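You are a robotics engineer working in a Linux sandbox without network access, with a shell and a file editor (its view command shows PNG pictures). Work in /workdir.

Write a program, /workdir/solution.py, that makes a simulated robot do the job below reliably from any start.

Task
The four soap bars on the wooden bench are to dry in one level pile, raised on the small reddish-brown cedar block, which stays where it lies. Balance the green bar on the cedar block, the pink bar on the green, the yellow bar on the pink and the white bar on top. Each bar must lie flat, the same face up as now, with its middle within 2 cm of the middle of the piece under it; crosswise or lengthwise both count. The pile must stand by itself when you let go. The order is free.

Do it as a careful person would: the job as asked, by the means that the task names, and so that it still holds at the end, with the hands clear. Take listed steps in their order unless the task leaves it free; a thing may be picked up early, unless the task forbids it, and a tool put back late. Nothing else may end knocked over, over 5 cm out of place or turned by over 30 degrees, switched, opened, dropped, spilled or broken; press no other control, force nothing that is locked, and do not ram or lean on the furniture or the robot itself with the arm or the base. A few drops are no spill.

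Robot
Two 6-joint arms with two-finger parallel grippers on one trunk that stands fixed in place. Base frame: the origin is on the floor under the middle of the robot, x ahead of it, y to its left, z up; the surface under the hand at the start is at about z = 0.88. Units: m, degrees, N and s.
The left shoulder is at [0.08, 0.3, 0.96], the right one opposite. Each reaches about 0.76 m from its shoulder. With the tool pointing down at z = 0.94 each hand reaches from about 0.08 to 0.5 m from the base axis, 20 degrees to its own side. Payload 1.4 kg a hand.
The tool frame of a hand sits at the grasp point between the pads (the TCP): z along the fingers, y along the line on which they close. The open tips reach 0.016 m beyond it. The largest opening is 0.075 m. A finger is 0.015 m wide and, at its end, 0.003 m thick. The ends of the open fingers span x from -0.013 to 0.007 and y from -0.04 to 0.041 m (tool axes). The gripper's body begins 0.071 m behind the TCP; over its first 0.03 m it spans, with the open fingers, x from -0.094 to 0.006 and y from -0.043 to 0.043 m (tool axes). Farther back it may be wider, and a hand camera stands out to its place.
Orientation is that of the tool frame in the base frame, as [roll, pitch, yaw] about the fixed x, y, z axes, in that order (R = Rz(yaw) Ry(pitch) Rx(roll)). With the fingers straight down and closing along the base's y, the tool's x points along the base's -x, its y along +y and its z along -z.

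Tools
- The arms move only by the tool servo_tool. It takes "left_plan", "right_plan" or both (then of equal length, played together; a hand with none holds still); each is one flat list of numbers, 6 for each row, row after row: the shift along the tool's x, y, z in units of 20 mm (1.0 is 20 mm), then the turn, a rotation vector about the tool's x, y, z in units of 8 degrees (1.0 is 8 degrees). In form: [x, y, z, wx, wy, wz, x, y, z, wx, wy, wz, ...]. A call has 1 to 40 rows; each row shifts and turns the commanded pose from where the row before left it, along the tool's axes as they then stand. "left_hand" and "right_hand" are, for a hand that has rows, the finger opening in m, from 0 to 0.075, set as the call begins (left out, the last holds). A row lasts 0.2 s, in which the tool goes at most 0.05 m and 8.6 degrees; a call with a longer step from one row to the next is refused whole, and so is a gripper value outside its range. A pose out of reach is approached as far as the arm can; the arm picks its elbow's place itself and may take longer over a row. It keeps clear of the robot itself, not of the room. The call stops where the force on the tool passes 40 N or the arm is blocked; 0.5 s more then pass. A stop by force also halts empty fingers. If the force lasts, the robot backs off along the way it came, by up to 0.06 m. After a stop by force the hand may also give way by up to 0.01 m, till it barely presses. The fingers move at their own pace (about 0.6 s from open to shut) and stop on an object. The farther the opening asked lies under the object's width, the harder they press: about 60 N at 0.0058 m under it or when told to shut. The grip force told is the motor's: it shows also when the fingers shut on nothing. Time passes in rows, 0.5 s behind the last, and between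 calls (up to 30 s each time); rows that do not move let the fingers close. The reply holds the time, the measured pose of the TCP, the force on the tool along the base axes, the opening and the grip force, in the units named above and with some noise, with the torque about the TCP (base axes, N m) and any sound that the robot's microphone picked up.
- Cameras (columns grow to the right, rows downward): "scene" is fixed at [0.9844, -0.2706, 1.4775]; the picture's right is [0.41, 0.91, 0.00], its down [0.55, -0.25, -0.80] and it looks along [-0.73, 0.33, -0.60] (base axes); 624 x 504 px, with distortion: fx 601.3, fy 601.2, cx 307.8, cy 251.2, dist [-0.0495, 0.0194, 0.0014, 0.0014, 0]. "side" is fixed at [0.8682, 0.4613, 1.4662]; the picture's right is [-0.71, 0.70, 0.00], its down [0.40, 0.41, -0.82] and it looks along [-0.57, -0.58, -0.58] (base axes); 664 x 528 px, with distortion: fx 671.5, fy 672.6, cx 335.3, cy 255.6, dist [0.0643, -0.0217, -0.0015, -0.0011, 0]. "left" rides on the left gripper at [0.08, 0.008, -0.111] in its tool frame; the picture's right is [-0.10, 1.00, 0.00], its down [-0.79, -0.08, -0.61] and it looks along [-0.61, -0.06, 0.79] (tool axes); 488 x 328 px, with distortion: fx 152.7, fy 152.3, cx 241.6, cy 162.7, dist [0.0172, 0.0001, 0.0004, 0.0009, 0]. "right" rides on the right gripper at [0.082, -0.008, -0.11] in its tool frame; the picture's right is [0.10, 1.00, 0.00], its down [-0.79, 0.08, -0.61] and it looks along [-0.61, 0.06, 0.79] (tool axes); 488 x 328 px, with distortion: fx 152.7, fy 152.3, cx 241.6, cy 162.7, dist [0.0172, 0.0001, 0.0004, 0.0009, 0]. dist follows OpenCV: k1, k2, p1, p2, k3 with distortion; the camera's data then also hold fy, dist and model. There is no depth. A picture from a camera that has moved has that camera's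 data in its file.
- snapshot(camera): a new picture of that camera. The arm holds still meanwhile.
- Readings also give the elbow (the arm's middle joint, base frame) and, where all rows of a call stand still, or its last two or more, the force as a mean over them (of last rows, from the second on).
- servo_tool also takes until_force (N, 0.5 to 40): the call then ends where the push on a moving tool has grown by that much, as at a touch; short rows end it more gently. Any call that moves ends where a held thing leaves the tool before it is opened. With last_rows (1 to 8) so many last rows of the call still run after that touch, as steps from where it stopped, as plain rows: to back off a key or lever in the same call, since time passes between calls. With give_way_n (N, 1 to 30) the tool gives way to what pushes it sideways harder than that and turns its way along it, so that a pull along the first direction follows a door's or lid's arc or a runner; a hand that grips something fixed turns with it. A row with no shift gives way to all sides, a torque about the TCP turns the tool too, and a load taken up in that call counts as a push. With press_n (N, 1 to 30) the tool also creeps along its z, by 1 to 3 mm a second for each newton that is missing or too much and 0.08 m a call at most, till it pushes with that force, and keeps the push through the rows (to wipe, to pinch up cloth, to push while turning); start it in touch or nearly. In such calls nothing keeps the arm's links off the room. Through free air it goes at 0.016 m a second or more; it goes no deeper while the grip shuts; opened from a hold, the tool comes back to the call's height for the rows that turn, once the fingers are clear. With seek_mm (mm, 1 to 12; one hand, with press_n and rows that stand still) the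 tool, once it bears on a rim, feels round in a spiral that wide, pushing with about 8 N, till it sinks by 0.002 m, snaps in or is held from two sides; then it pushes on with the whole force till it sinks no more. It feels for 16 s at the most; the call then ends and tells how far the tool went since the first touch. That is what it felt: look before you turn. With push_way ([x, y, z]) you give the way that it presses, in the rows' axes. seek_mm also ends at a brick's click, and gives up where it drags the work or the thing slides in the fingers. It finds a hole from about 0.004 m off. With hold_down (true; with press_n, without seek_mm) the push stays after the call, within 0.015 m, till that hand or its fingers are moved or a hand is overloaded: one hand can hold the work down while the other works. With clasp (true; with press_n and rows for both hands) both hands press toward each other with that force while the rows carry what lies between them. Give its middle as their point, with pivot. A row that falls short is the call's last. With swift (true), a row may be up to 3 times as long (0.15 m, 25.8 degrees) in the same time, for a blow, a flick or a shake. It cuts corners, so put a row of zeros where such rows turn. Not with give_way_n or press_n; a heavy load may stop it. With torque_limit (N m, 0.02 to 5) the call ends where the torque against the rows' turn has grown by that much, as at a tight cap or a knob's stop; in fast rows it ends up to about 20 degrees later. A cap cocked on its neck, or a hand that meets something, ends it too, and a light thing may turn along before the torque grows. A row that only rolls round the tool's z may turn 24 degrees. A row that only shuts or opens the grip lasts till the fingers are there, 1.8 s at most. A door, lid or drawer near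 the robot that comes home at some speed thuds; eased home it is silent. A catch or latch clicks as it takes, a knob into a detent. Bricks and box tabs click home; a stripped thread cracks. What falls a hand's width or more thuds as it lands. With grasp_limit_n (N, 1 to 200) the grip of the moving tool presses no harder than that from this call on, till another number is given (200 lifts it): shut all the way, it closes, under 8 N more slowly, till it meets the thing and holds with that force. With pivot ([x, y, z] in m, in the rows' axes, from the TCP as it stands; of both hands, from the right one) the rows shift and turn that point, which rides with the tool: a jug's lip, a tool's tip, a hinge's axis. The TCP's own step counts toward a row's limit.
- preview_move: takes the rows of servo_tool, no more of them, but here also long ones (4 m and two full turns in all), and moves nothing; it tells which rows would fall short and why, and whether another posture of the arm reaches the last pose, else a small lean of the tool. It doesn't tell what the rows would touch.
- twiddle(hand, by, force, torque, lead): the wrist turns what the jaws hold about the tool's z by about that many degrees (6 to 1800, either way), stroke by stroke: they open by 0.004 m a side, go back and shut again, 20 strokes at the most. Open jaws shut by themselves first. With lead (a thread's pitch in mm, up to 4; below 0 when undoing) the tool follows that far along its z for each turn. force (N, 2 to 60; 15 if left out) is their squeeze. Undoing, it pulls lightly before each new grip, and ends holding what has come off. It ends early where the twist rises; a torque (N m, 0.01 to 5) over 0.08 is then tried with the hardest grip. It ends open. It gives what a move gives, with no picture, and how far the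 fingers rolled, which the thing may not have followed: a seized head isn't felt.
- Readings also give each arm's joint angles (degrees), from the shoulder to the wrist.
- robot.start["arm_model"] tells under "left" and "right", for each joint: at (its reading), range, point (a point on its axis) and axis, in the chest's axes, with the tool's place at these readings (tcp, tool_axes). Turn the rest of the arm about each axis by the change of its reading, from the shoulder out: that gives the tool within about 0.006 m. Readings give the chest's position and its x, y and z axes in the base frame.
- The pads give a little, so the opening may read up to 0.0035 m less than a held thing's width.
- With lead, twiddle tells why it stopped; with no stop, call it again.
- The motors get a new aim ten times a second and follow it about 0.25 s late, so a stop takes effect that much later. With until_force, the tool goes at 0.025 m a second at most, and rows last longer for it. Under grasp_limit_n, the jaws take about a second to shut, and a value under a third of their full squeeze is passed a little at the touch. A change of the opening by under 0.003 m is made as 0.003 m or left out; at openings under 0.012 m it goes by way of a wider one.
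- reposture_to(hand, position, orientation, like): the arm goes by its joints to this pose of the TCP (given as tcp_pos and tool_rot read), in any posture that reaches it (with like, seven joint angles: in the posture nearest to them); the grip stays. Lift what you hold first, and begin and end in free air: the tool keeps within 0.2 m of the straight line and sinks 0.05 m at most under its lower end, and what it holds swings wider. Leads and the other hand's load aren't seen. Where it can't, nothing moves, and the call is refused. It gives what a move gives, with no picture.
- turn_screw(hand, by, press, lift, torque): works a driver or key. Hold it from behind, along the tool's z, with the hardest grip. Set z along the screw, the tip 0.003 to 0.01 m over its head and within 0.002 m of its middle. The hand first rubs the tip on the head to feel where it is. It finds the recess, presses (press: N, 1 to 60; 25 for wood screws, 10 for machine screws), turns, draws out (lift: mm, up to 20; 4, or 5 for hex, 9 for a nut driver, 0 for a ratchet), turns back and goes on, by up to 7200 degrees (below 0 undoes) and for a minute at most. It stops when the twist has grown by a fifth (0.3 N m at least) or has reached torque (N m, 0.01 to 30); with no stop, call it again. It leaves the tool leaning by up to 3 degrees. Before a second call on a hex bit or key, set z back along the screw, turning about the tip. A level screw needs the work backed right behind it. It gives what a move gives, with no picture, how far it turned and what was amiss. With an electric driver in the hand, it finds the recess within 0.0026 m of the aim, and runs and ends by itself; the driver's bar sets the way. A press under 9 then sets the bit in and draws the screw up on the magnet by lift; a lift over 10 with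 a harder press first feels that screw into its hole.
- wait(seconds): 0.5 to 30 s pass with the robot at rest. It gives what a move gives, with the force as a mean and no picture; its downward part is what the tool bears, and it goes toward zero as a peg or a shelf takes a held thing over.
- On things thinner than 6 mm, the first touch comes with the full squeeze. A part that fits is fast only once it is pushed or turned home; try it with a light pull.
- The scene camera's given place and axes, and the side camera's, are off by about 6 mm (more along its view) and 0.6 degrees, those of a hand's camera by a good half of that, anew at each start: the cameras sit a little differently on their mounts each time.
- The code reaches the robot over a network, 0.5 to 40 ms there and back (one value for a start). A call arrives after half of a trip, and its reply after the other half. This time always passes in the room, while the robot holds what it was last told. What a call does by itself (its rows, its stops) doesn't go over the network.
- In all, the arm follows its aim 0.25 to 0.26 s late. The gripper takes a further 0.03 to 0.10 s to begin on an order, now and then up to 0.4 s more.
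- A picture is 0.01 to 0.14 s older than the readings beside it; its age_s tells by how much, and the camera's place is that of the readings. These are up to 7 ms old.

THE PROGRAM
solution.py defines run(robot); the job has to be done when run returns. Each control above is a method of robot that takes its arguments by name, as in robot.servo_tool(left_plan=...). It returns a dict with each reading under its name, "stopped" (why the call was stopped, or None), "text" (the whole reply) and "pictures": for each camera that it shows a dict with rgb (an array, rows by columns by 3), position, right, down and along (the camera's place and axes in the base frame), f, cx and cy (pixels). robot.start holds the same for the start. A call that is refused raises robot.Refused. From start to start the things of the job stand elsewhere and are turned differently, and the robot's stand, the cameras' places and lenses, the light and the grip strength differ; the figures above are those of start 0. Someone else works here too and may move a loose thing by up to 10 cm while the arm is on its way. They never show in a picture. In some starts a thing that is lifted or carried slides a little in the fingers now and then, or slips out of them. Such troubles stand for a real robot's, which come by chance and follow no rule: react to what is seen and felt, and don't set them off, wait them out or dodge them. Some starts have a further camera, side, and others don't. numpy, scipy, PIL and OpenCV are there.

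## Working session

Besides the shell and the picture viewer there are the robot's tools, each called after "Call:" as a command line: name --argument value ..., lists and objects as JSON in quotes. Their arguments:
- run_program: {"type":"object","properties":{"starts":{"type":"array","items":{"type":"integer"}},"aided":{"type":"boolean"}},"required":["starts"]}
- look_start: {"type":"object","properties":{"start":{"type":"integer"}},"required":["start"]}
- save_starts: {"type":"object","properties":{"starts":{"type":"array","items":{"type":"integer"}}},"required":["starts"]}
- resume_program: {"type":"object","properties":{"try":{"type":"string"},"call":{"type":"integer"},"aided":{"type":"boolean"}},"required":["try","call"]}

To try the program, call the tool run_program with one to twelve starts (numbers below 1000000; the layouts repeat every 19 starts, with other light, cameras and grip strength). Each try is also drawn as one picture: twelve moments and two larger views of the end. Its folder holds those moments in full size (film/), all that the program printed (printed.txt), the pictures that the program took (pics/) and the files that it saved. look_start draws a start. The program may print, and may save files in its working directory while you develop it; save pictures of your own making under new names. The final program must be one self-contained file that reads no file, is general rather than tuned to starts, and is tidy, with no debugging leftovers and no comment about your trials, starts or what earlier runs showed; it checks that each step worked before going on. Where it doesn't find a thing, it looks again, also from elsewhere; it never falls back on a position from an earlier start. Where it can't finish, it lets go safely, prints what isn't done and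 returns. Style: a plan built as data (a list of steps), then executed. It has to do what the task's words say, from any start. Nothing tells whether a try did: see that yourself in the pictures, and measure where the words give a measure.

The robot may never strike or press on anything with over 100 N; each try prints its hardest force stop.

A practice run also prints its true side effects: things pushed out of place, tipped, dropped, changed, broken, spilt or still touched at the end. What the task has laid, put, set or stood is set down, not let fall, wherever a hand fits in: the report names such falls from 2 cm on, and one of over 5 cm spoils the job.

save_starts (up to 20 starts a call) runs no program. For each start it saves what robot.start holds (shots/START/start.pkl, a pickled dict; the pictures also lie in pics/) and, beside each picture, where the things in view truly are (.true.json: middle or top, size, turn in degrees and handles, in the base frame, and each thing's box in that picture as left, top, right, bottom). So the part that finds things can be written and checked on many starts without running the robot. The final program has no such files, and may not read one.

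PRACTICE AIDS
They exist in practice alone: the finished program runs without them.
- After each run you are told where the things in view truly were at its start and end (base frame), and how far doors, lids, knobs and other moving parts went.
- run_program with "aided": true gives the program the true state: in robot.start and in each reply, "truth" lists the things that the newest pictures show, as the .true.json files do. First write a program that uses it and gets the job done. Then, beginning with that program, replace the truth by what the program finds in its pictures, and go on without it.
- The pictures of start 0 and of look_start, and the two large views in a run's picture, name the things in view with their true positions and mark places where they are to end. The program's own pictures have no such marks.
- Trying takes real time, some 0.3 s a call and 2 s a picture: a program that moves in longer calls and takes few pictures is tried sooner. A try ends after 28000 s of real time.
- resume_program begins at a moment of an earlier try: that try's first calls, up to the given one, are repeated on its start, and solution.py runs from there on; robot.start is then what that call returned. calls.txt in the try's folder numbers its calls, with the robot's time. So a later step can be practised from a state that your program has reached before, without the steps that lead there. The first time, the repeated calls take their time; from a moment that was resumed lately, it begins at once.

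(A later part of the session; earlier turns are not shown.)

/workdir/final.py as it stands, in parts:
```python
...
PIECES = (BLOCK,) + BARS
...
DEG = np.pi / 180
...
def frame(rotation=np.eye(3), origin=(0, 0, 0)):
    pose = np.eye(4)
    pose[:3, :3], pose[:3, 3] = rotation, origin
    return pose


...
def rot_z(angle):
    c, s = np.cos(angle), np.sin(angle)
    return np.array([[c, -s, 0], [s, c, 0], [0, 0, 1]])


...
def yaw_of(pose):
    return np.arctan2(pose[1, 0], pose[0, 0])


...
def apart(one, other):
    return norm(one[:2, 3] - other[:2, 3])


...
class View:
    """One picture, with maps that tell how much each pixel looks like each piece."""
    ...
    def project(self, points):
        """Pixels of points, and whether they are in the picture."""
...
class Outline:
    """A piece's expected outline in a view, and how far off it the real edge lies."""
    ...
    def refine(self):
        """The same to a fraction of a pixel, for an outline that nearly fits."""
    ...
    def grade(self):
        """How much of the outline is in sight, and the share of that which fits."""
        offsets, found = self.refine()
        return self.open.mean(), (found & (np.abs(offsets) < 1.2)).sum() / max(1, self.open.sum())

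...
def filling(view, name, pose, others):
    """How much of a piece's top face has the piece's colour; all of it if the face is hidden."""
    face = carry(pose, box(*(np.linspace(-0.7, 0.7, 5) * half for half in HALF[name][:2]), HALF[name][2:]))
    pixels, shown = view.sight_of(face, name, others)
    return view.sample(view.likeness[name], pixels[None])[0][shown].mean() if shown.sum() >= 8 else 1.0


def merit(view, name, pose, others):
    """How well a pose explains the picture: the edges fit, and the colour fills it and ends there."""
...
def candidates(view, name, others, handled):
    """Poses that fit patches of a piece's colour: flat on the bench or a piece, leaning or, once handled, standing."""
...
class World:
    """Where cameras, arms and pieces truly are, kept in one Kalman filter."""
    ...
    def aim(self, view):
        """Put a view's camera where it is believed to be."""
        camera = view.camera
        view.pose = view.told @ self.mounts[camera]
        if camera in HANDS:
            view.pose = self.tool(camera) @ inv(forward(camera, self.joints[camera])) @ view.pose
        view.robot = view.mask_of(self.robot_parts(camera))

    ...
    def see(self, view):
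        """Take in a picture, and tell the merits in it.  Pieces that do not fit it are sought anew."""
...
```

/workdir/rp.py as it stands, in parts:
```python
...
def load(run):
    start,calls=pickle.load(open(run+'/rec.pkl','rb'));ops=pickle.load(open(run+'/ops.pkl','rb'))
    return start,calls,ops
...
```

View /workdir/m.png

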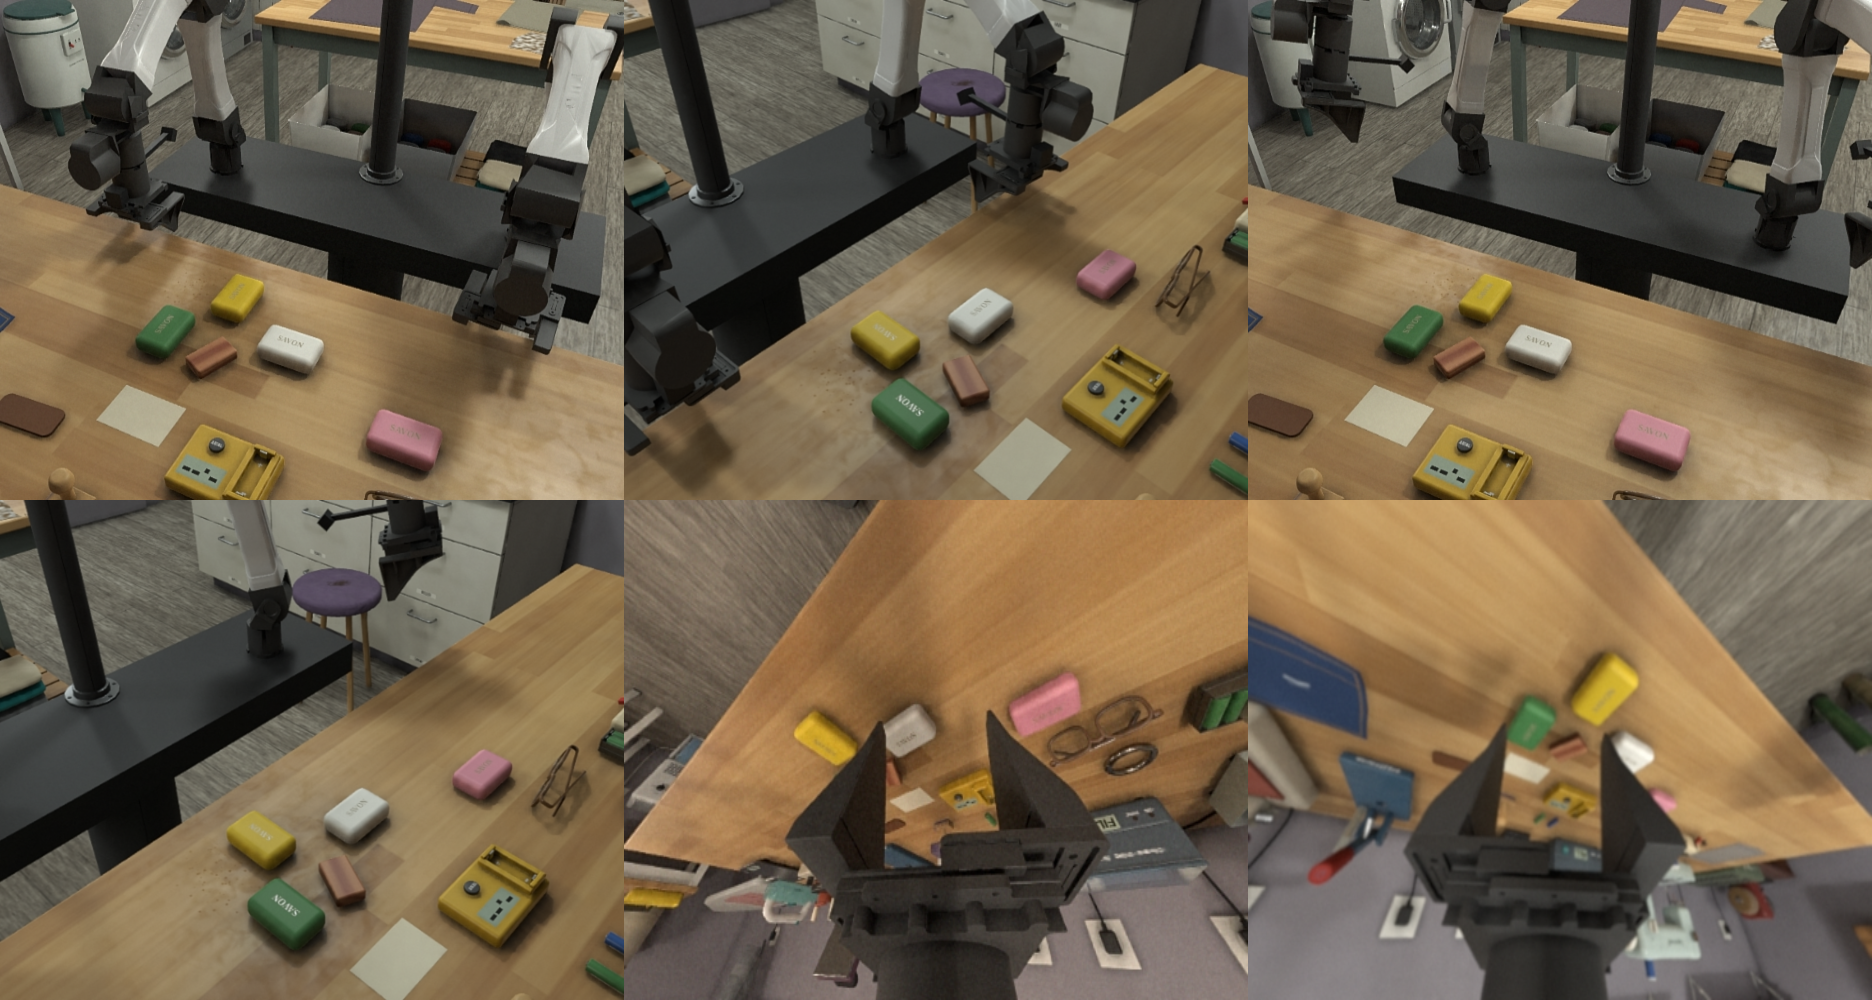

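Call:
save_starts --starts '[936482,88260]'

```text
shots/936482: start.pkl, pics/000_scene.true.json, pics/000_right.true.json, pics/000_left.true.json, pics/000_side.true.json
shots/88260: start.pkl, pics/000_scene.true.json, pics/000_right.true.json, pics/000_left.true.json, pics/000_side.true.json
```

```bash
cd /workdir; cat > t_w.py <<'E'
import sys,pickle,json,cv2,numpy as np,final as S
from final import *
np.set_printoptions(precision=3,suppress=True,linewidth=200)
s=sys.argv[1]
d=pickle.load(open(f'shots/{s}/start.pkl','rb'));w=World(d)
def pic(f):
    p=json.load(open(f+'.json'));p['rgb']=cv2.imread(f+'.png')[...,::-1];return p
for c in('scene','side'):
    v=View(c,d['pictures'][c]);w.aim(v)
    for p in candidates(v,'white',{},False): print('  cand',p[:3,3],round(yaw_of(p)/DEG),round(merit(v,'white',p,{}),2))
    m=w.see(v);print(c,{k:round(x,2) for k,x in m.items()},w.places.get('white',np.eye(4))[:3,3])
for c,f in(('scene','006_scene'),('side','007_side')):
    v=View(c,pic(f'runs/029_start{s}/pics/'+f));w.aim(v)
    for p in candidates(v,'white',{},False): print('  cand',p[:3,3],round(yaw_of(p)/DEG),round(merit(v,'white',p,{}),2))
    m=w.see(v);print(c,{k:round(x,2) for k,x in m.items()},w.places.get('white',np.eye(4))[:3,3])
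E
python t_w.py 936482
```

```text
  cand [0.5   0.045 0.893] 89 0.65
  cand [ 0.666 -0.072  0.893] 90 0.84
  cand [0.324 0.415 0.893] 89 0.49
  cand [0.324 0.415 0.893] 89 0.49
scene {'cedar': np.float64(0.93), 'green': np.float64(1.0), 'pink': np.float64(1.0), 'yellow': np.float64(0.98), 'white': np.float64(0.84)} [ 0.666 -0.071  0.893]
  cand [0.492 0.05  0.893] 90 0.68
  cand [ 0.657 -0.081  0.893] 90 0.56
  cand [ 0.308 -0.059  0.893] -32 0.29
  cand [0.297 0.194 0.893] 90 0.26
side {'cedar': np.float64(0.83), 'green': np.float64(0.98), 'pink': np.float64(1.0), 'yellow': np.float64(1.0), 'white': np.float64(0.24)} [ 0.665 -0.069  0.893]
  cand [0.497 0.047 0.893] 90 0.66
  cand [ 0.665 -0.069  0.893] 90 0.84
  cand [0.318 0.419 0.893] 89 0.49
  cand [0.56  0.388 0.893] 0 0.0
scene {'cedar': np.float64(0.9), 'green': np.float64(1.0), 'pink': np.float64(1.0), 'yellow': np.float64(0.97), 'white': np.float64(0.84)} [ 0.664 -0.069  0.893]
  cand [0.496 0.047 0.893] 90 0.68
  cand [ 0.661 -0.084  0.893] 90 0.56
  cand [ 0.311 -0.061  0.893] -32 0.29
  cand [ 0.661 -0.091  0.893] 90 0.27
side {'cedar': np.float64(0.88), 'green': np.float64(1.0), 'pink': np.float64(0.98), 'yellow': np.float64(1.0), 'white': np.float64(0.24)} [ 0.664 -0.069  0.893]
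```

```bash
cd /workdir; cat > t_w2.py <<'E'
import sys,pickle,json,cv2,numpy as np,final as S
from final import *
np.set_printoptions(precision=3,suppress=True,linewidth=200)
s=sys.argv[1]
d=pickle.load(open(f'shots/{s}/start.pkl','rb'));w=World(d);rows=[]
for c in('scene','side'):
    v=View(c,d['pictures'][c]);w.aim(v);T=[]
    for p in list(candidates(v,'white',{},False))[:2]:
        o=Outline(v,'white',p,{});px,_=v.project(o.points);off,found=o.refine();m=px.mean(0).astype(int)
        print(o.grade(),filling(v,'white',p,{}),merit(v,'white',p,{}))
        for img in (v.rgb[...,::-1],np.dstack([v.likeness['white']*255]*3)):
            M=np.float32([[5,0,225-5*m[0]],[0,5,200-5*m[1]]]);im=cv2.warpAffine(img.astype(np.uint8),M,(450,400))
            for q,f,e in zip(px,found,off): cv2.circle(im,tuple(np.int32(M@[*q,1])),2,(0,255,0) if f and abs(e)<1.2 else (0,0,255) if f else (255,0,0),-1)
            T.append(im)
    rows.append(np.hstack(T))
cv2.imwrite('m.png',np.vstack(rows))
E
python t_w2.py 936482; cat t_det.py
```

```text
(np.float64(1.0), np.float64(0.65625)) 0.9889257 0.6538928970694542
(np.float64(1.0), np.float64(0.859375)) 0.9421744 0.8437395142391324
(np.float64(1.0), np.float64(0.6875)) 0.9884617 0.6777607537806034
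(np.float64(0.921875), np.float64(0.5932203389830508)) 0.93033934 0.5636632893929037
import sys,json,pickle,glob,time
exec(open('src/a_geom.py').read()+open('src/b_see.py').read())
def truth(s):
    t=json.load(open(f'shots/{s%19}/pics/000_scene.true.json'))['things']
    t=[o for o in t if o['name'] in('soap bar','cedar block')]
    return {n:frame(rot_z(o['yaw']*DEG),o['centre']) for n,o in zip(['green','cedar','pink','yellow','white'],t)}
if __name__=='__main__':
  t0=time.time()
  for s in map(int,sys.argv[1:]):
    d=pickle.load(open(f'shots/{s}/start.pkl','rb'));T=truth(s);o=[]
    for c in('scene','side'):
        if c not in d['pictures']: continue
        v=View(c,d['pictures'][c])
        for n in PIECES:
            m,p=max(((merit(v,n,p,{}),p) for p in candidates(v,n,{})),key=lambda e:e[0],default=(0,None))
            e=999 if p is None else apart(p,T[n])*1e3
            ye=0 if p is None else ((yaw_of(p)-yaw_of(T[n]))/DEG+90)%180-90
            o.append('%s%.2f%s'%(n[0],m,'' if e<30 and abs(ye)<5 else '!(%d,%d)'%(e,ye)))
        o.append('|')
    print(s,*o)
  print(time.time()-t0)
```

View /workdir/m.png

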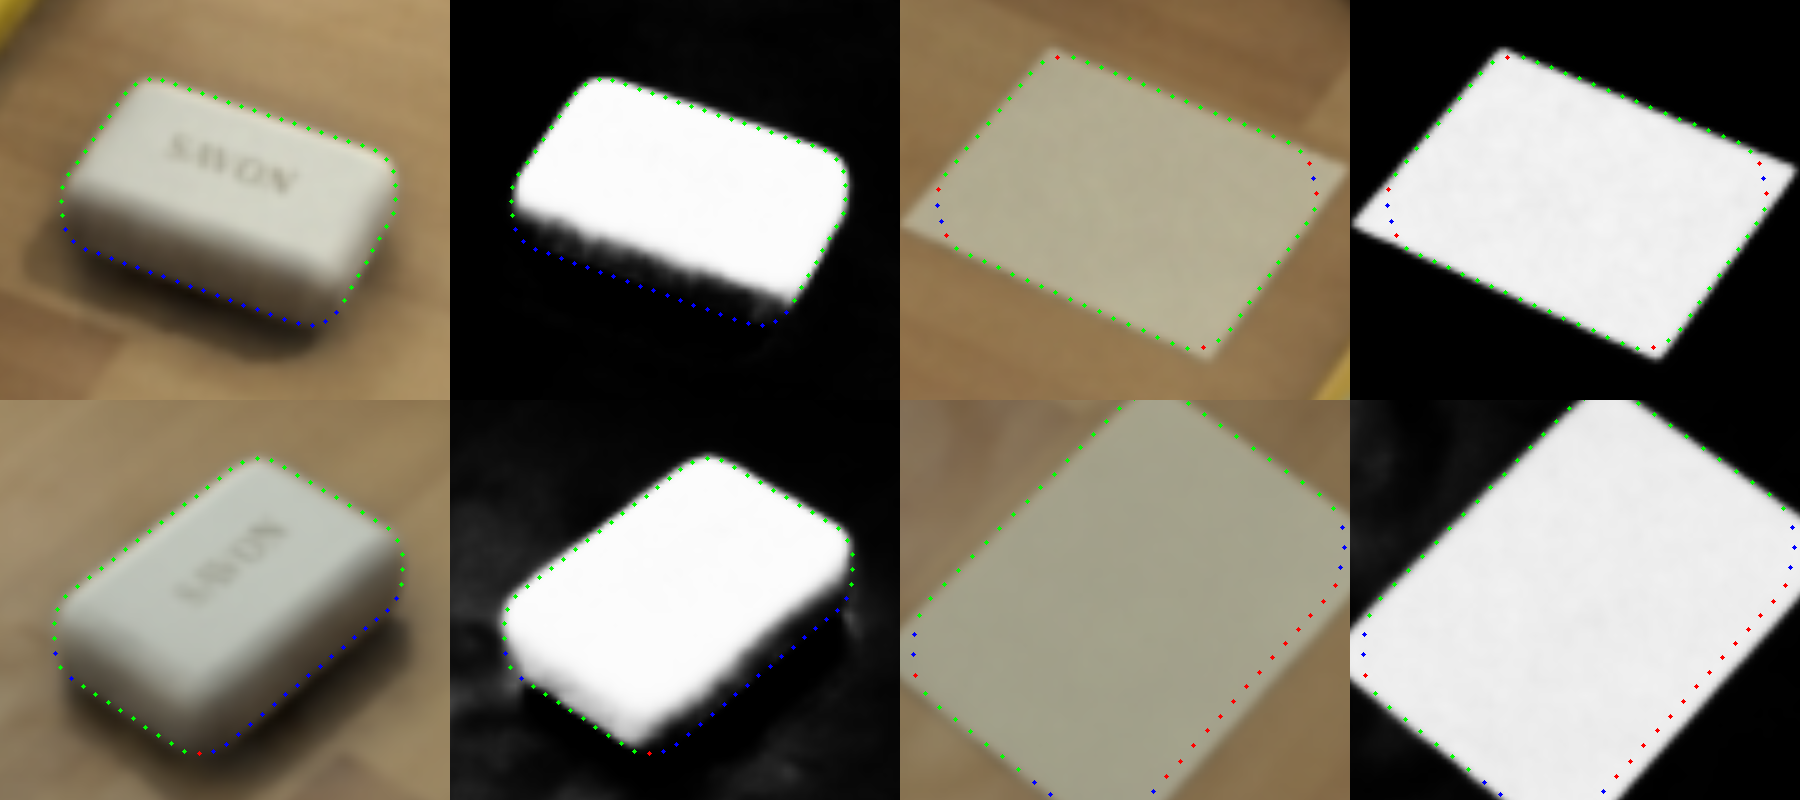

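Call:
save_starts --starts '[5000,5001,5002,5003,5004,5005,5006,5007,5008,5009,5010,5011,5012,5013,5014,5015,5016,5017,5018,5019]'

```text
shots/5000: start.pkl, pics/000_scene.true.json, pics/000_right.true.json, pics/000_left.true.json, pics/000_side.true.json
shots/5001: start.pkl, pics/000_scene.true.json, pics/000_right.true.json, pics/000_left.true.json, pics/000_side.true.json
shots/5002: start.pkl, pics/000_scene.true.json, pics/000_right.true.json, pics/000_left.true.json, pics/000_side.true.json
shots/5003: start.pkl, pics/000_scene.true.json, pics/000_right.true.json, pics/000_left.true.json, pics/000_side.true.json
shots/5004: start.pkl, pics/000_scene.true.json, pics/000_right.true.json, pics/000_left.true.json, pics/000_side.true.json
shots/5005: start.pkl, pics/000_scene.true.json, pics/000_right.true.json, pics/000_left.true.json, pics/000_side.true.json
shots/5006: start.pkl, pics/000_scene.true.json, pics/000_right.true.json, pics/000_left.true.json, pics/000_side.true.json
shots/5007: start.pkl, pics/000_scene.true.json, pics/000_right.true.json, pics/000_left.true.json, pics/000_side.true.json
shots/5008: start.pkl, pics/000_scene.true.json, pics/000_right.true.json, pics/000_left.true.json, pics/000_side.true.json
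shots/5009: start.pkl, pics/000_scene.true.json, pics/000_right.true.json, pics/000_left.true.json, pics/000_side.true.json
shots/5010: start.pkl, pics/000_scene.true.json, pics/000_right.true.json, pics/000_left.true.json, pics/000_side.true.json
shots/5011: start.pkl, pics/000_scene.true.json, pics/000_right.true.json, pics/000_left.true.json, pics/000_side.true.json
shots/5012: start.pkl, pics/000_scene.true.json, pics/000_right.true.json, pics/000_left.true.json, pics/000_side.true.json
shots/5013: start.pkl, pics/000_scene.true.json, pics/000_right.true.json, pics/000_left.true.json, pics/000_side.true.json
shots/5014: start.pkl, pics/000_scene.true.json, pics/000_right.true.json, pics/000_left.true.json, pics/000_side.true.json
shots/5015: start.pkl, pics/000_scene.true.json, pics/000_right.true.json, pics/000_left.true.json, pics/000_side.true.json
shots/5016: start.pkl, pics/000_scene.true.json, pics/000_right.true.json, pics/000_left.true.json, pics/000_side.true.json
shots/5017: start.pkl, pics/000_scene.true.json, pics/000_right.true.json, pics/000_left.true.json, pics/000_side.true.json
shots/5018: start.pkl, pics/000_scene.true.json, pics/000_right.true.json, pics/000_left.true.json, pics/000_side.true.json
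shots/5019: start.pkl, pics/000_scene.true.json, pics/000_right.true.json, pics/000_left.true.json, pics/000_side.true.json
```

Call:
save_starts --starts '[5020,5021,5022,5023,5024,5025,5026,5027,5028,5029,5030,5031,5032,5033,5034,5035,5036,5037,5038,5039]'

```text
shots/5020: start.pkl, pics/000_scene.true.json, pics/000_right.true.json, pics/000_left.true.json, pics/000_side.true.json
shots/5021: start.pkl, pics/000_scene.true.json, pics/000_right.true.json, pics/000_left.true.json, pics/000_side.true.json
shots/5022: start.pkl, pics/000_scene.true.json, pics/000_right.true.json, pics/000_left.true.json, pics/000_side.true.json
shots/5023: start.pkl, pics/000_scene.true.json, pics/000_right.true.json, pics/000_left.true.json, pics/000_side.true.json
shots/5024: start.pkl, pics/000_scene.true.json, pics/000_right.true.json, pics/000_left.true.json, pics/000_side.true.json
shots/5025: start.pkl, pics/000_scene.true.json, pics/000_right.true.json, pics/000_left.true.json, pics/000_side.true.json
shots/5026: start.pkl, pics/000_scene.true.json, pics/000_right.true.json, pics/000_left.true.json, pics/000_side.true.json
shots/5027: start.pkl, pics/000_scene.true.json, pics/000_right.true.json, pics/000_left.true.json, pics/000_side.true.json
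shots/5028: start.pkl, pics/000_scene.true.json, pics/000_right.true.json, pics/000_left.true.json, pics/000_side.true.json
shots/5029: start.pkl, pics/000_scene.true.json, pics/000_right.true.json, pics/000_left.true.json, pics/000_side.true.json
shots/5030: start.pkl, pics/000_scene.true.json, pics/000_right.true.json, pics/000_left.true.json, pics/000_side.true.json
shots/5031: start.pkl, pics/000_scene.true.json, pics/000_right.true.json, pics/000_left.true.json, pics/000_side.true.json
shots/5032: start.pkl, pics/000_scene.true.json, pics/000_right.true.json, pics/000_left.true.json, pics/000_side.true.json
shots/5033: start.pkl, pics/000_scene.true.json, pics/000_right.true.json, pics/000_left.true.json, pics/000_side.true.json
shots/5034: start.pkl, pics/000_scene.true.json, pics/000_right.true.json, pics/000_left.true.json, pics/000_side.true.json
shots/5035: start.pkl, pics/000_scene.true.json, pics/000_right.true.json, pics/000_left.true.json, pics/000_side.true.json
shots/5036: start.pkl, pics/000_scene.true.json, pics/000_right.true.json, pics/000_left.true.json, pics/000_side.true.json
shots/5037: start.pkl, pics/000_scene.true.json, pics/000_right.true.json, pics/000_left.true.json, pics/000_side.true.json
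shots/5038: start.pkl, pics/000_scene.true.json, pics/000_right.true.json, pics/000_left.true.json, pics/000_side.true.json
shots/5039: start.pkl, pics/000_scene.true.json, pics/000_right.true.json, pics/000_left.true.json, pics/000_side.true.json
```

Call:
save_starts --starts '[5040,5041,5042,5043,5044,5045,5046,5047,5048,5049,5050,5051,5052,5053,5054,5055,5056,5057,5058,5059]'

```text
shots/5040: start.pkl, pics/000_scene.true.json, pics/000_right.true.json, pics/000_left.true.json, pics/000_side.true.json
shots/5041: start.pkl, pics/000_scene.true.json, pics/000_right.true.json, pics/000_left.true.json, pics/000_side.true.json
shots/5042: start.pkl, pics/000_scene.true.json, pics/000_right.true.json, pics/000_left.true.json, pics/000_side.true.json
shots/5043: start.pkl, pics/000_scene.true.json, pics/000_right.true.json, pics/000_left.true.json, pics/000_side.true.json
shots/5044: start.pkl, pics/000_scene.true.json, pics/000_right.true.json, pics/000_left.true.json, pics/000_side.true.json
shots/5045: start.pkl, pics/000_scene.true.json, pics/000_right.true.json, pics/000_left.true.json, pics/000_side.true.json
shots/5046: start.pkl, pics/000_scene.true.json, pics/000_right.true.json, pics/000_left.true.json, pics/000_side.true.json
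shots/5047: start.pkl, pics/000_scene.true.json, pics/000_right.true.json, pics/000_left.true.json, pics/000_side.true.json
shots/5048: start.pkl, pics/000_scene.true.json, pics/000_right.true.json, pics/000_left.true.json, pics/000_side.true.json
shots/5049: start.pkl, pics/000_scene.true.json, pics/000_right.true.json, pics/000_left.true.json, pics/000_side.true.json
shots/5050: start.pkl, pics/000_scene.true.json, pics/000_right.true.json, pics/000_left.true.json, pics/000_side.true.json
shots/5051: start.pkl, pics/000_scene.true.json, pics/000_right.true.json, pics/000_left.true.json, pics/000_side.true.json
shots/5052: start.pkl, pics/000_scene.true.json, pics/000_right.true.json, pics/000_left.true.json, pics/000_side.true.json
shots/5053: start.pkl, pics/000_scene.true.json, pics/000_right.true.json, pics/000_left.true.json, pics/000_side.true.json
shots/5054: start.pkl, pics/000_scene.true.json, pics/000_right.true.json, pics/000_left.true.json, pics/000_side.true.json
shots/5055: start.pkl, pics/000_scene.true.json, pics/000_right.true.json, pics/000_left.true.json, pics/000_side.true.json
shots/5056: start.pkl, pics/000_scene.true.json, pics/000_right.true.json, pics/000_left.true.json, pics/000_side.true.json
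shots/5057: start.pkl, pics/000_scene.true.json, pics/000_right.true.json, pics/000_left.true.json, pics/000_side.true.json
shots/5058: start.pkl, pics/000_scene.true.json, pics/000_right.true.json, pics/000_left.true.json, pics/000_side.true.json
shots/5059: start.pkl, pics/000_scene.true.json, pics/000_right.true.json, pics/000_left.true.json, pics/000_side.true.json
```

Call:
save_starts --starts '[5060,5061,5062,5063,5064,5065,5066,5067,5068,5069,5070,5071,5072,5073,5074,5075,5076,5077,5078,5079]'

```text
shots/5060: start.pkl, pics/000_scene.true.json, pics/000_right.true.json, pics/000_left.true.json, pics/000_side.true.json
shots/5061: start.pkl, pics/000_scene.true.json, pics/000_right.true.json, pics/000_left.true.json, pics/000_side.true.json
shots/5062: start.pkl, pics/000_scene.true.json, pics/000_right.true.json, pics/000_left.true.json, pics/000_side.true.json
shots/5063: start.pkl, pics/000_scene.true.json, pics/000_right.true.json, pics/000_left.true.json, pics/000_side.true.json
shots/5064: start.pkl, pics/000_scene.true.json, pics/000_right.true.json, pics/000_left.true.json, pics/000_side.true.json
shots/5065: start.pkl, pics/000_scene.true.json, pics/000_right.true.json, pics/000_left.true.json, pics/000_side.true.json
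shots/5066: start.pkl, pics/000_scene.true.json, pics/000_right.true.json, pics/000_left.true.json, pics/000_side.true.json
shots/5067: start.pkl, pics/000_scene.true.json, pics/000_right.true.json, pics/000_left.true.json, pics/000_side.true.json
shots/5068: start.pkl, pics/000_scene.true.json, pics/000_right.true.json, pics/000_left.true.json, pics/000_side.true.json
shots/5069: start.pkl, pics/000_scene.true.json, pics/000_right.true.json, pics/000_left.true.json, pics/000_side.true.json
shots/5070: start.pkl, pics/000_scene.true.json, pics/000_right.true.json, pics/000_left.true.json, pics/000_side.true.json
shots/5071: start.pkl, pics/000_scene.true.json, pics/000_right.true.json, pics/000_left.true.json, pics/000_side.true.json
shots/5072: start.pkl, pics/000_scene.true.json, pics/000_right.true.json, pics/000_left.true.json, pics/000_side.true.json
shots/5073: start.pkl, pics/000_scene.true.json, pics/000_right.true.json, pics/000_left.true.json, pics/000_side.true.json
shots/5074: start.pkl, pics/000_scene.true.json, pics/000_right.true.json, pics/000_left.true.json, pics/000_side.true.json
shots/5075: start.pkl, pics/000_scene.true.json, pics/000_right.true.json, pics/000_left.true.json, pics/000_side.true.json
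shots/5076: start.pkl, pics/000_scene.true.json, pics/000_right.true.json, pics/000_left.true.json, pics/000_side.true.json
shots/5077: start.pkl, pics/000_scene.true.json, pics/000_right.true.json, pics/000_left.true.json, pics/000_side.true.json
shots/5078: start.pkl, pics/000_scene.true.json, pics/000_right.true.json, pics/000_left.true.json, pics/000_side.true.json
shots/5079: start.pkl, pics/000_scene.true.json, pics/000_right.true.json, pics/000_left.true.json, pics/000_side.true.json
```

Call:
save_starts --starts '[5080,5081,5082,5083,5084,5085,5086,5087,5088,5089,5090,5091,5092,5093,5094,5095,5096,5097,5098,5099]'

```text
shots/5080: start.pkl, pics/000_scene.true.json, pics/000_right.true.json, pics/000_left.true.json, pics/000_side.true.json
shots/5081: start.pkl, pics/000_scene.true.json, pics/000_right.true.json, pics/000_left.true.json, pics/000_side.true.json
shots/5082: start.pkl, pics/000_scene.true.json, pics/000_right.true.json, pics/000_left.true.json, pics/000_side.true.json
shots/5083: start.pkl, pics/000_scene.true.json, pics/000_right.true.json, pics/000_left.true.json, pics/000_side.true.json
shots/5084: start.pkl, pics/000_scene.true.json, pics/000_right.true.json, pics/000_left.true.json, pics/000_side.true.json
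shots/5085: start.pkl, pics/000_scene.true.json, pics/000_right.true.json, pics/000_left.true.json, pics/000_side.true.json
shots/5086: start.pkl, pics/000_scene.true.json, pics/000_right.true.json, pics/000_left.true.json, pics/000_side.true.json
shots/5087: start.pkl, pics/000_scene.true.json, pics/000_right.true.json, pics/000_left.true.json, pics/000_side.true.json
shots/5088: start.pkl, pics/000_scene.true.json, pics/000_right.true.json, pics/000_left.true.json, pics/000_side.true.json
shots/5089: start.pkl, pics/000_scene.true.json, pics/000_right.true.json, pics/000_left.true.json, pics/000_side.true.json
shots/5090: start.pkl, pics/000_scene.true.json, pics/000_right.true.json, pics/000_left.true.json, pics/000_side.true.json
shots/5091: start.pkl, pics/000_scene.true.json, pics/000_right.true.json, pics/000_left.true.json, pics/000_side.true.json
shots/5092: start.pkl, pics/000_scene.true.json, pics/000_right.true.json, pics/000_left.true.json, pics/000_side.true.json
shots/5093: start.pkl, pics/000_scene.true.json, pics/000_right.true.json, pics/000_left.true.json, pics/000_side.true.json
shots/5094: start.pkl, pics/000_scene.true.json, pics/000_right.true.json, pics/000_left.true.json, pics/000_side.true.json
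shots/5095: start.pkl, pics/000_scene.true.json, pics/000_right.true.json, pics/000_left.true.json, pics/000_side.true.json
shots/5096: start.pkl, pics/000_scene.true.json, pics/000_right.true.json, pics/000_left.true.json, pics/000_side.true.json
shots/5097: start.pkl, pics/000_scene.true.json, pics/000_right.true.json, pics/000_left.true.json, pics/000_side.true.json
shots/5098: start.pkl, pics/000_scene.true.json, pics/000_right.true.json, pics/000_left.true.json, pics/000_side.true.json
shots/5099: start.pkl, pics/000_scene.true.json, pics/000_right.true.json, pics/000_left.true.json, pics/000_side.true.json
```

```bash
cd /workdir; ls shots | wc -l; cat > t_cand.py <<'E'
"""true vs. best false candidate in the fixed cameras' start pictures: t_cand.py FROM TO [extra...]"""
import sys,json,pickle,cv2,numpy as np,final as S
from final import *
from multiprocessing import Pool
def truth(s):
    t=json.load(open(f'shots/{s%19}/pics/000_scene.true.json'))['things']
    t=[o for o in t if o['name'] in('soap bar','cedar block')]
    return {n:frame(rot_z(o['yaw']*DEG),o['centre']) for n,o in zip(['green','cedar','pink','yellow','white'],t)}
def one(s):
    d=pickle.load(open(f'shots/{s}/start.pkl','rb'));T=truth(s);w=World(d);out=[]
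    for c in('scene','side'):
        v=View(c,d['pictures'][c]);w.aim(v)
        for n in PIECES:
            for p in candidates(v,n,{},False):
                ye=((yaw_of(p)-yaw_of(T[n]))/DEG+90)%180-90
                out.append((s,c,n,p,merit(v,n,p,{}),apart(p,T[n])<.035,abs(ye)<6))
    return out
if __name__=='__main__':
    cv2.setNumThreads(1)
    ids=list(range(int(sys.argv[1]),int(sys.argv[2])))+list(map(int,sys.argv[3:]))
    with Pool(2) as p: R=sum(p.map(one,ids,1),[])
    pickle.dump(R,open('cand.pkl','wb'))
    for c in('scene','side'):
        for n in PIECES:
            t=np.array([max([r[4] for r in R if r[:3]==(s,c,n) and r[5] and r[6]],default=0) for s in ids])
            f=np.array([max([r[4] for r in R if r[:3]==(s,c,n) and not r[5]],default=0) for s in ids])
            print(c,n,'true pct0/5/25/50',np.percentile(t,[0,5,25,50]).round(2),'false 75/95/100',np.percentile(f,[75,95,100]).round(2),'close:',[(s,round(a,2),round(b,2)) for s,a,b in zip(ids,t.tolist(),f.tolist()) if a-b<.15][:12])
E
time python t_cand.py 5000 5100 936482 88260
```

```text
121
scene cedar true pct0/5/25/50 [0.65 0.68 0.74 0.84] false 75/95/100 [0.7  0.75 0.77] close: [(5002, 0.72, 0.64), (5005, 0.78, 0.72), (5006, 0.7, 0.71), (5009, 0.74, 0.72), (5019, 0.73, 0.69), (5024, 0.72, 0.76), (5028, 0.66, 0.54), (5037, 0.74, 0.7), (5039, 0.68, 0.75), (5043, 0.82, 0.7), (5055, 0.89, 0.75), (5061, 0.88, 0.74)]
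scene green true pct0/5/25/50 [0.77 0.91 0.98 1.  ] false 75/95/100 [0.23 0.35 0.38] close: []
scene pink true pct0/5/25/50 [0.84 0.94 0.98 1.  ] false 75/95/100 [0.   0.17 0.33] close: []
scene yellow true pct0/5/25/50 [0.78 0.88 0.97 0.99] false 75/95/100 [0.57 0.67 0.78] close: []
scene white true pct0/5/25/50 [0.   0.46 0.74 0.92] false 75/95/100 [0.62 0.84 0.9 ] close: [(5009, 0.94, 0.87), (5015, 0.63, 0.68), (5018, 0.66, 0.74), (5020, 0.43, 0.42), (5022, 0.67, 0.7), (5024, 1.0, 0.9), (5034, 0.0, 0.65), (5036, 0.64, 0.79), (5047, 0.74, 0.66), (5053, 0.0, 0.72), (5058, 0.63, 0.56), (5064, 1.0, 0.87)]
side cedar true pct0/5/25/50 [0.   0.65 0.8  0.87] false 75/95/100 [0.68 0.74 0.78] close: [(5002, 0.9, 0.78), (5016, 0.59, 0.67), (5026, 0.84, 0.71), (5027, 0.81, 0.69), (5032, 0.66, 0.66), (5043, 0.7, 0.72), (5050, 0.79, 0.72), (5070, 0.0, 0.65), (5074, 0.82, 0.74), (5089, 0.7, 0.64), (5090, 0.76, 0.76), (88260, 0.7, 0.71)]
side green true pct0/5/25/50 [0.73 0.95 0.98 1.  ] false 75/95/100 [0.14 0.35 0.36] close: []
side pink true pct0/5/25/50 [0.66 0.91 0.98 1.  ] false 75/95/100 [0.   0.06 0.22] close: []
side yellow true pct0/5/25/50 [0.   0.89 0.98 1.  ] false 75/95/100 [0.57 0.65 0.8 ] close: [(5015, 0.0, 0.56)]
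side white true pct0/5/25/50 [0.   0.4  0.72 0.92] false 75/95/100 [0.59 0.8  0.91] close: [(5000, 0.65, 0.66), (5011, 1.0, 0.89), (5015, 0.0, 0.62), (5018, 0.6, 0.68), (5025, 0.67, 0.72), (5027, 0.69, 0.56), (5028, 0.73, 0.76), (5037, 1.0, 0.9), (5038, 0.7, 0.76), (5039, 0.41, 0.35), (5042, 0.63, 0.67), (5043, 1.0, 0.88)]
real	1m4.426s
user	2m2.268s
sys	0m1.376s
```

```bash
cd /workdir; cat > t_show.py <<'E'
"""t_show.py NAME true|false N : crops of the worst true / best false candidates"""
import sys,pickle,cv2,numpy as np
from final import *
R=pickle.load(open('cand.pkl','rb'));n,kind,N=sys.argv[1],sys.argv[2],int(sys.argv[3])
best={}
for r in R:
    if r[2]==n and r[5]==(kind=='true') and r[4]>best.get(r[:2],(0,0,0,0,-1))[4]: best[r[:2]]=r
L=sorted(best.values(),key=lambda r:r[4]*(1 if kind=='true' else -1))
if kind=='false':
    seen={};K=[]
    for r in L:
        k=(r[0]%19,tuple((r[3][:2,3]/.05).round()))
        if seen.get(k,0)<1: K.append(r);seen[k]=1
    L=K
I=[]
for s,c,n,p,m,*_ in L[:N]:
    d=pickle.load(open(f'shots/{s}/start.pkl','rb'));v=View(c,d['pictures'][c]);World(d).aim(v)
    o=Outline(v,n,p,{});px,_=v.project(o.points);off,found=o.refine();mm=px.mean(0);z=2.1 if n!='cedar' else 2.8
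    M=np.float32([[z,0,115-z*mm[0]],[0,z,105-z*mm[1]]]);im=cv2.warpAffine(np.ascontiguousarray(d['pictures'][c]['rgb'][...,::-1]),M,(230,200))
    for q,f,e in zip(px,found,off): cv2.circle(im,tuple(np.int32(M@[*q,1])),1,(0,255,0) if f and abs(e)<1.2 else (0,0,255) if f else (255,0,0),-1)
    cv2.putText(im,'%d %s %.2f'%(s,c,m),(2,14),0,.5,(255,255,0));I.append(im)
while len(I)%8: I.append(I[0]*0)
cv2.imwrite(sys.argv[4] if len(sys.argv)>4 else 'm.png',np.vstack([np.hstack(I[i:i+8]) for i in range(0,len(I),8)]))
E
python t_show.py white true 24 m1.png; python t_show.py white false 16 m2.png; python -c "
import cv2,numpy as np
cv2.imwrite('m.png',np.vstack([cv2.imread('m1.png'),cv2.imread('m2.png')]))"
```

```text
(no output)
```

View /workdir/m.png

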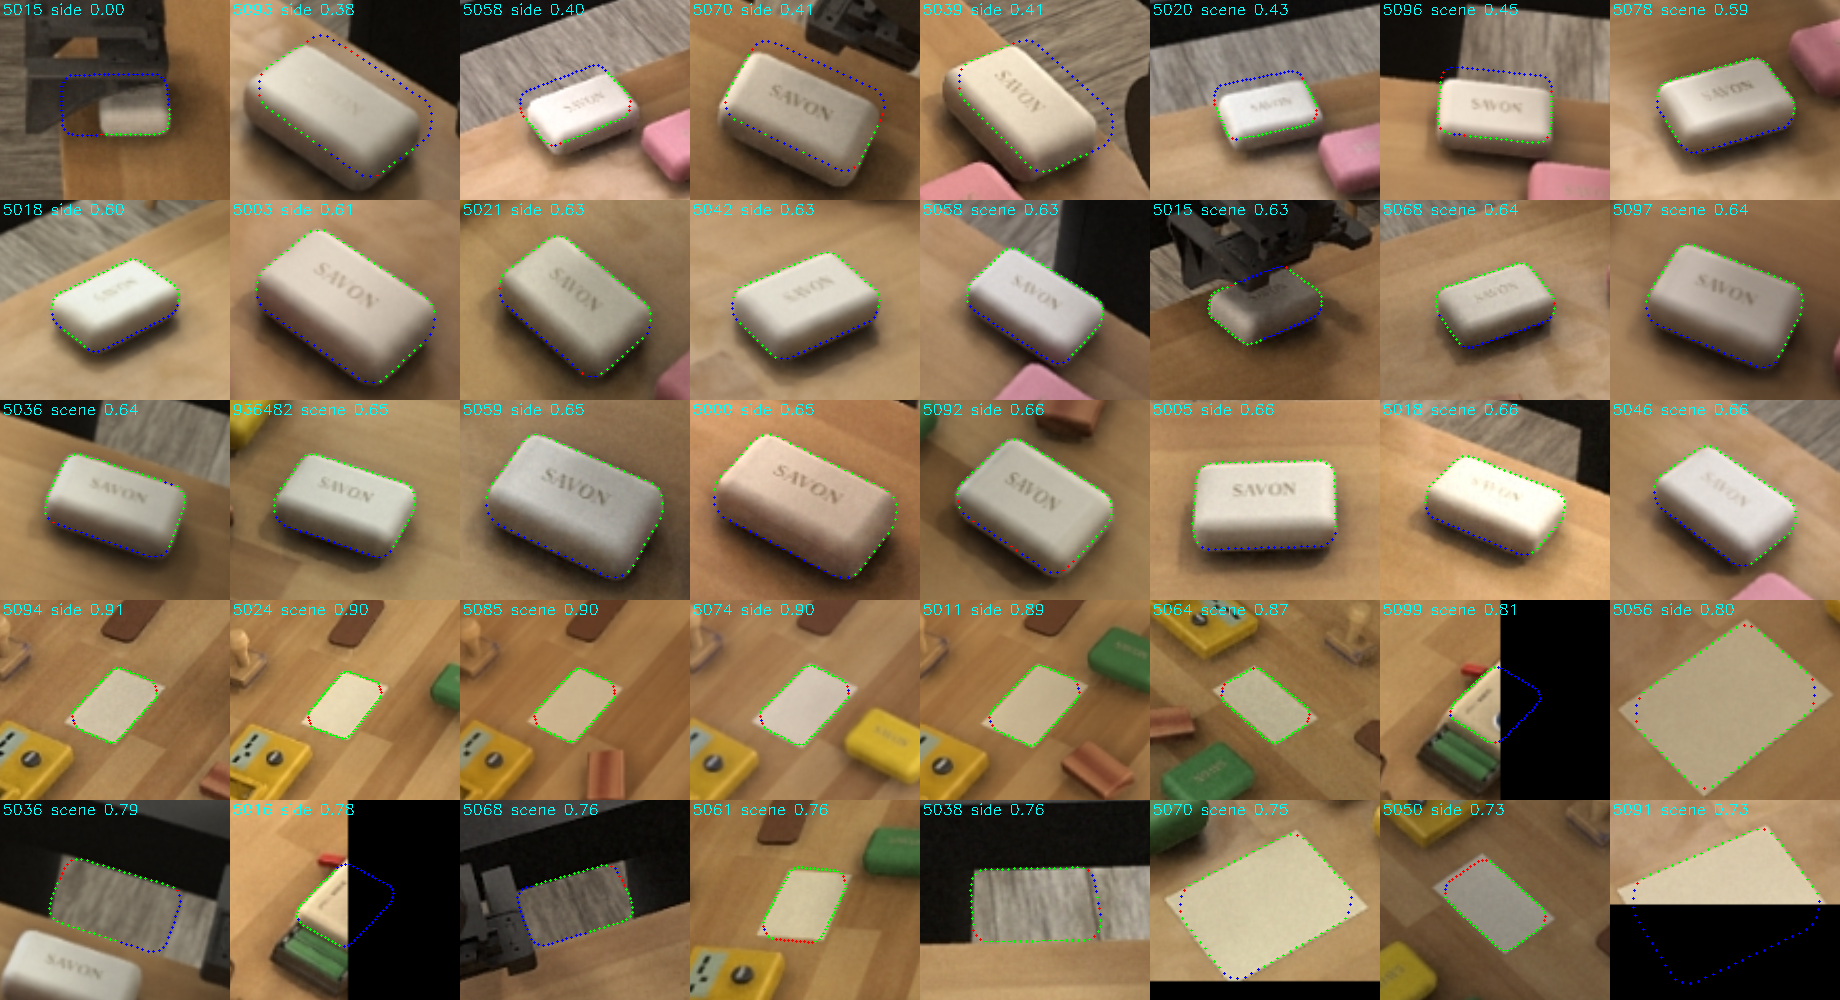

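```bash
cd /workdir; python t_show.py cedar true 16 m1.png; python t_show.py cedar false 16 m2.png; python t_show.py yellow false 8 z.png; python -c "
import cv2,numpy as np
cv2.imwrite('m.png',np.vstack([cv2.imread('m1.png'),cv2.imread('m2.png'),cv2.imread('z.png')]))"
```

```text
(no output)
```

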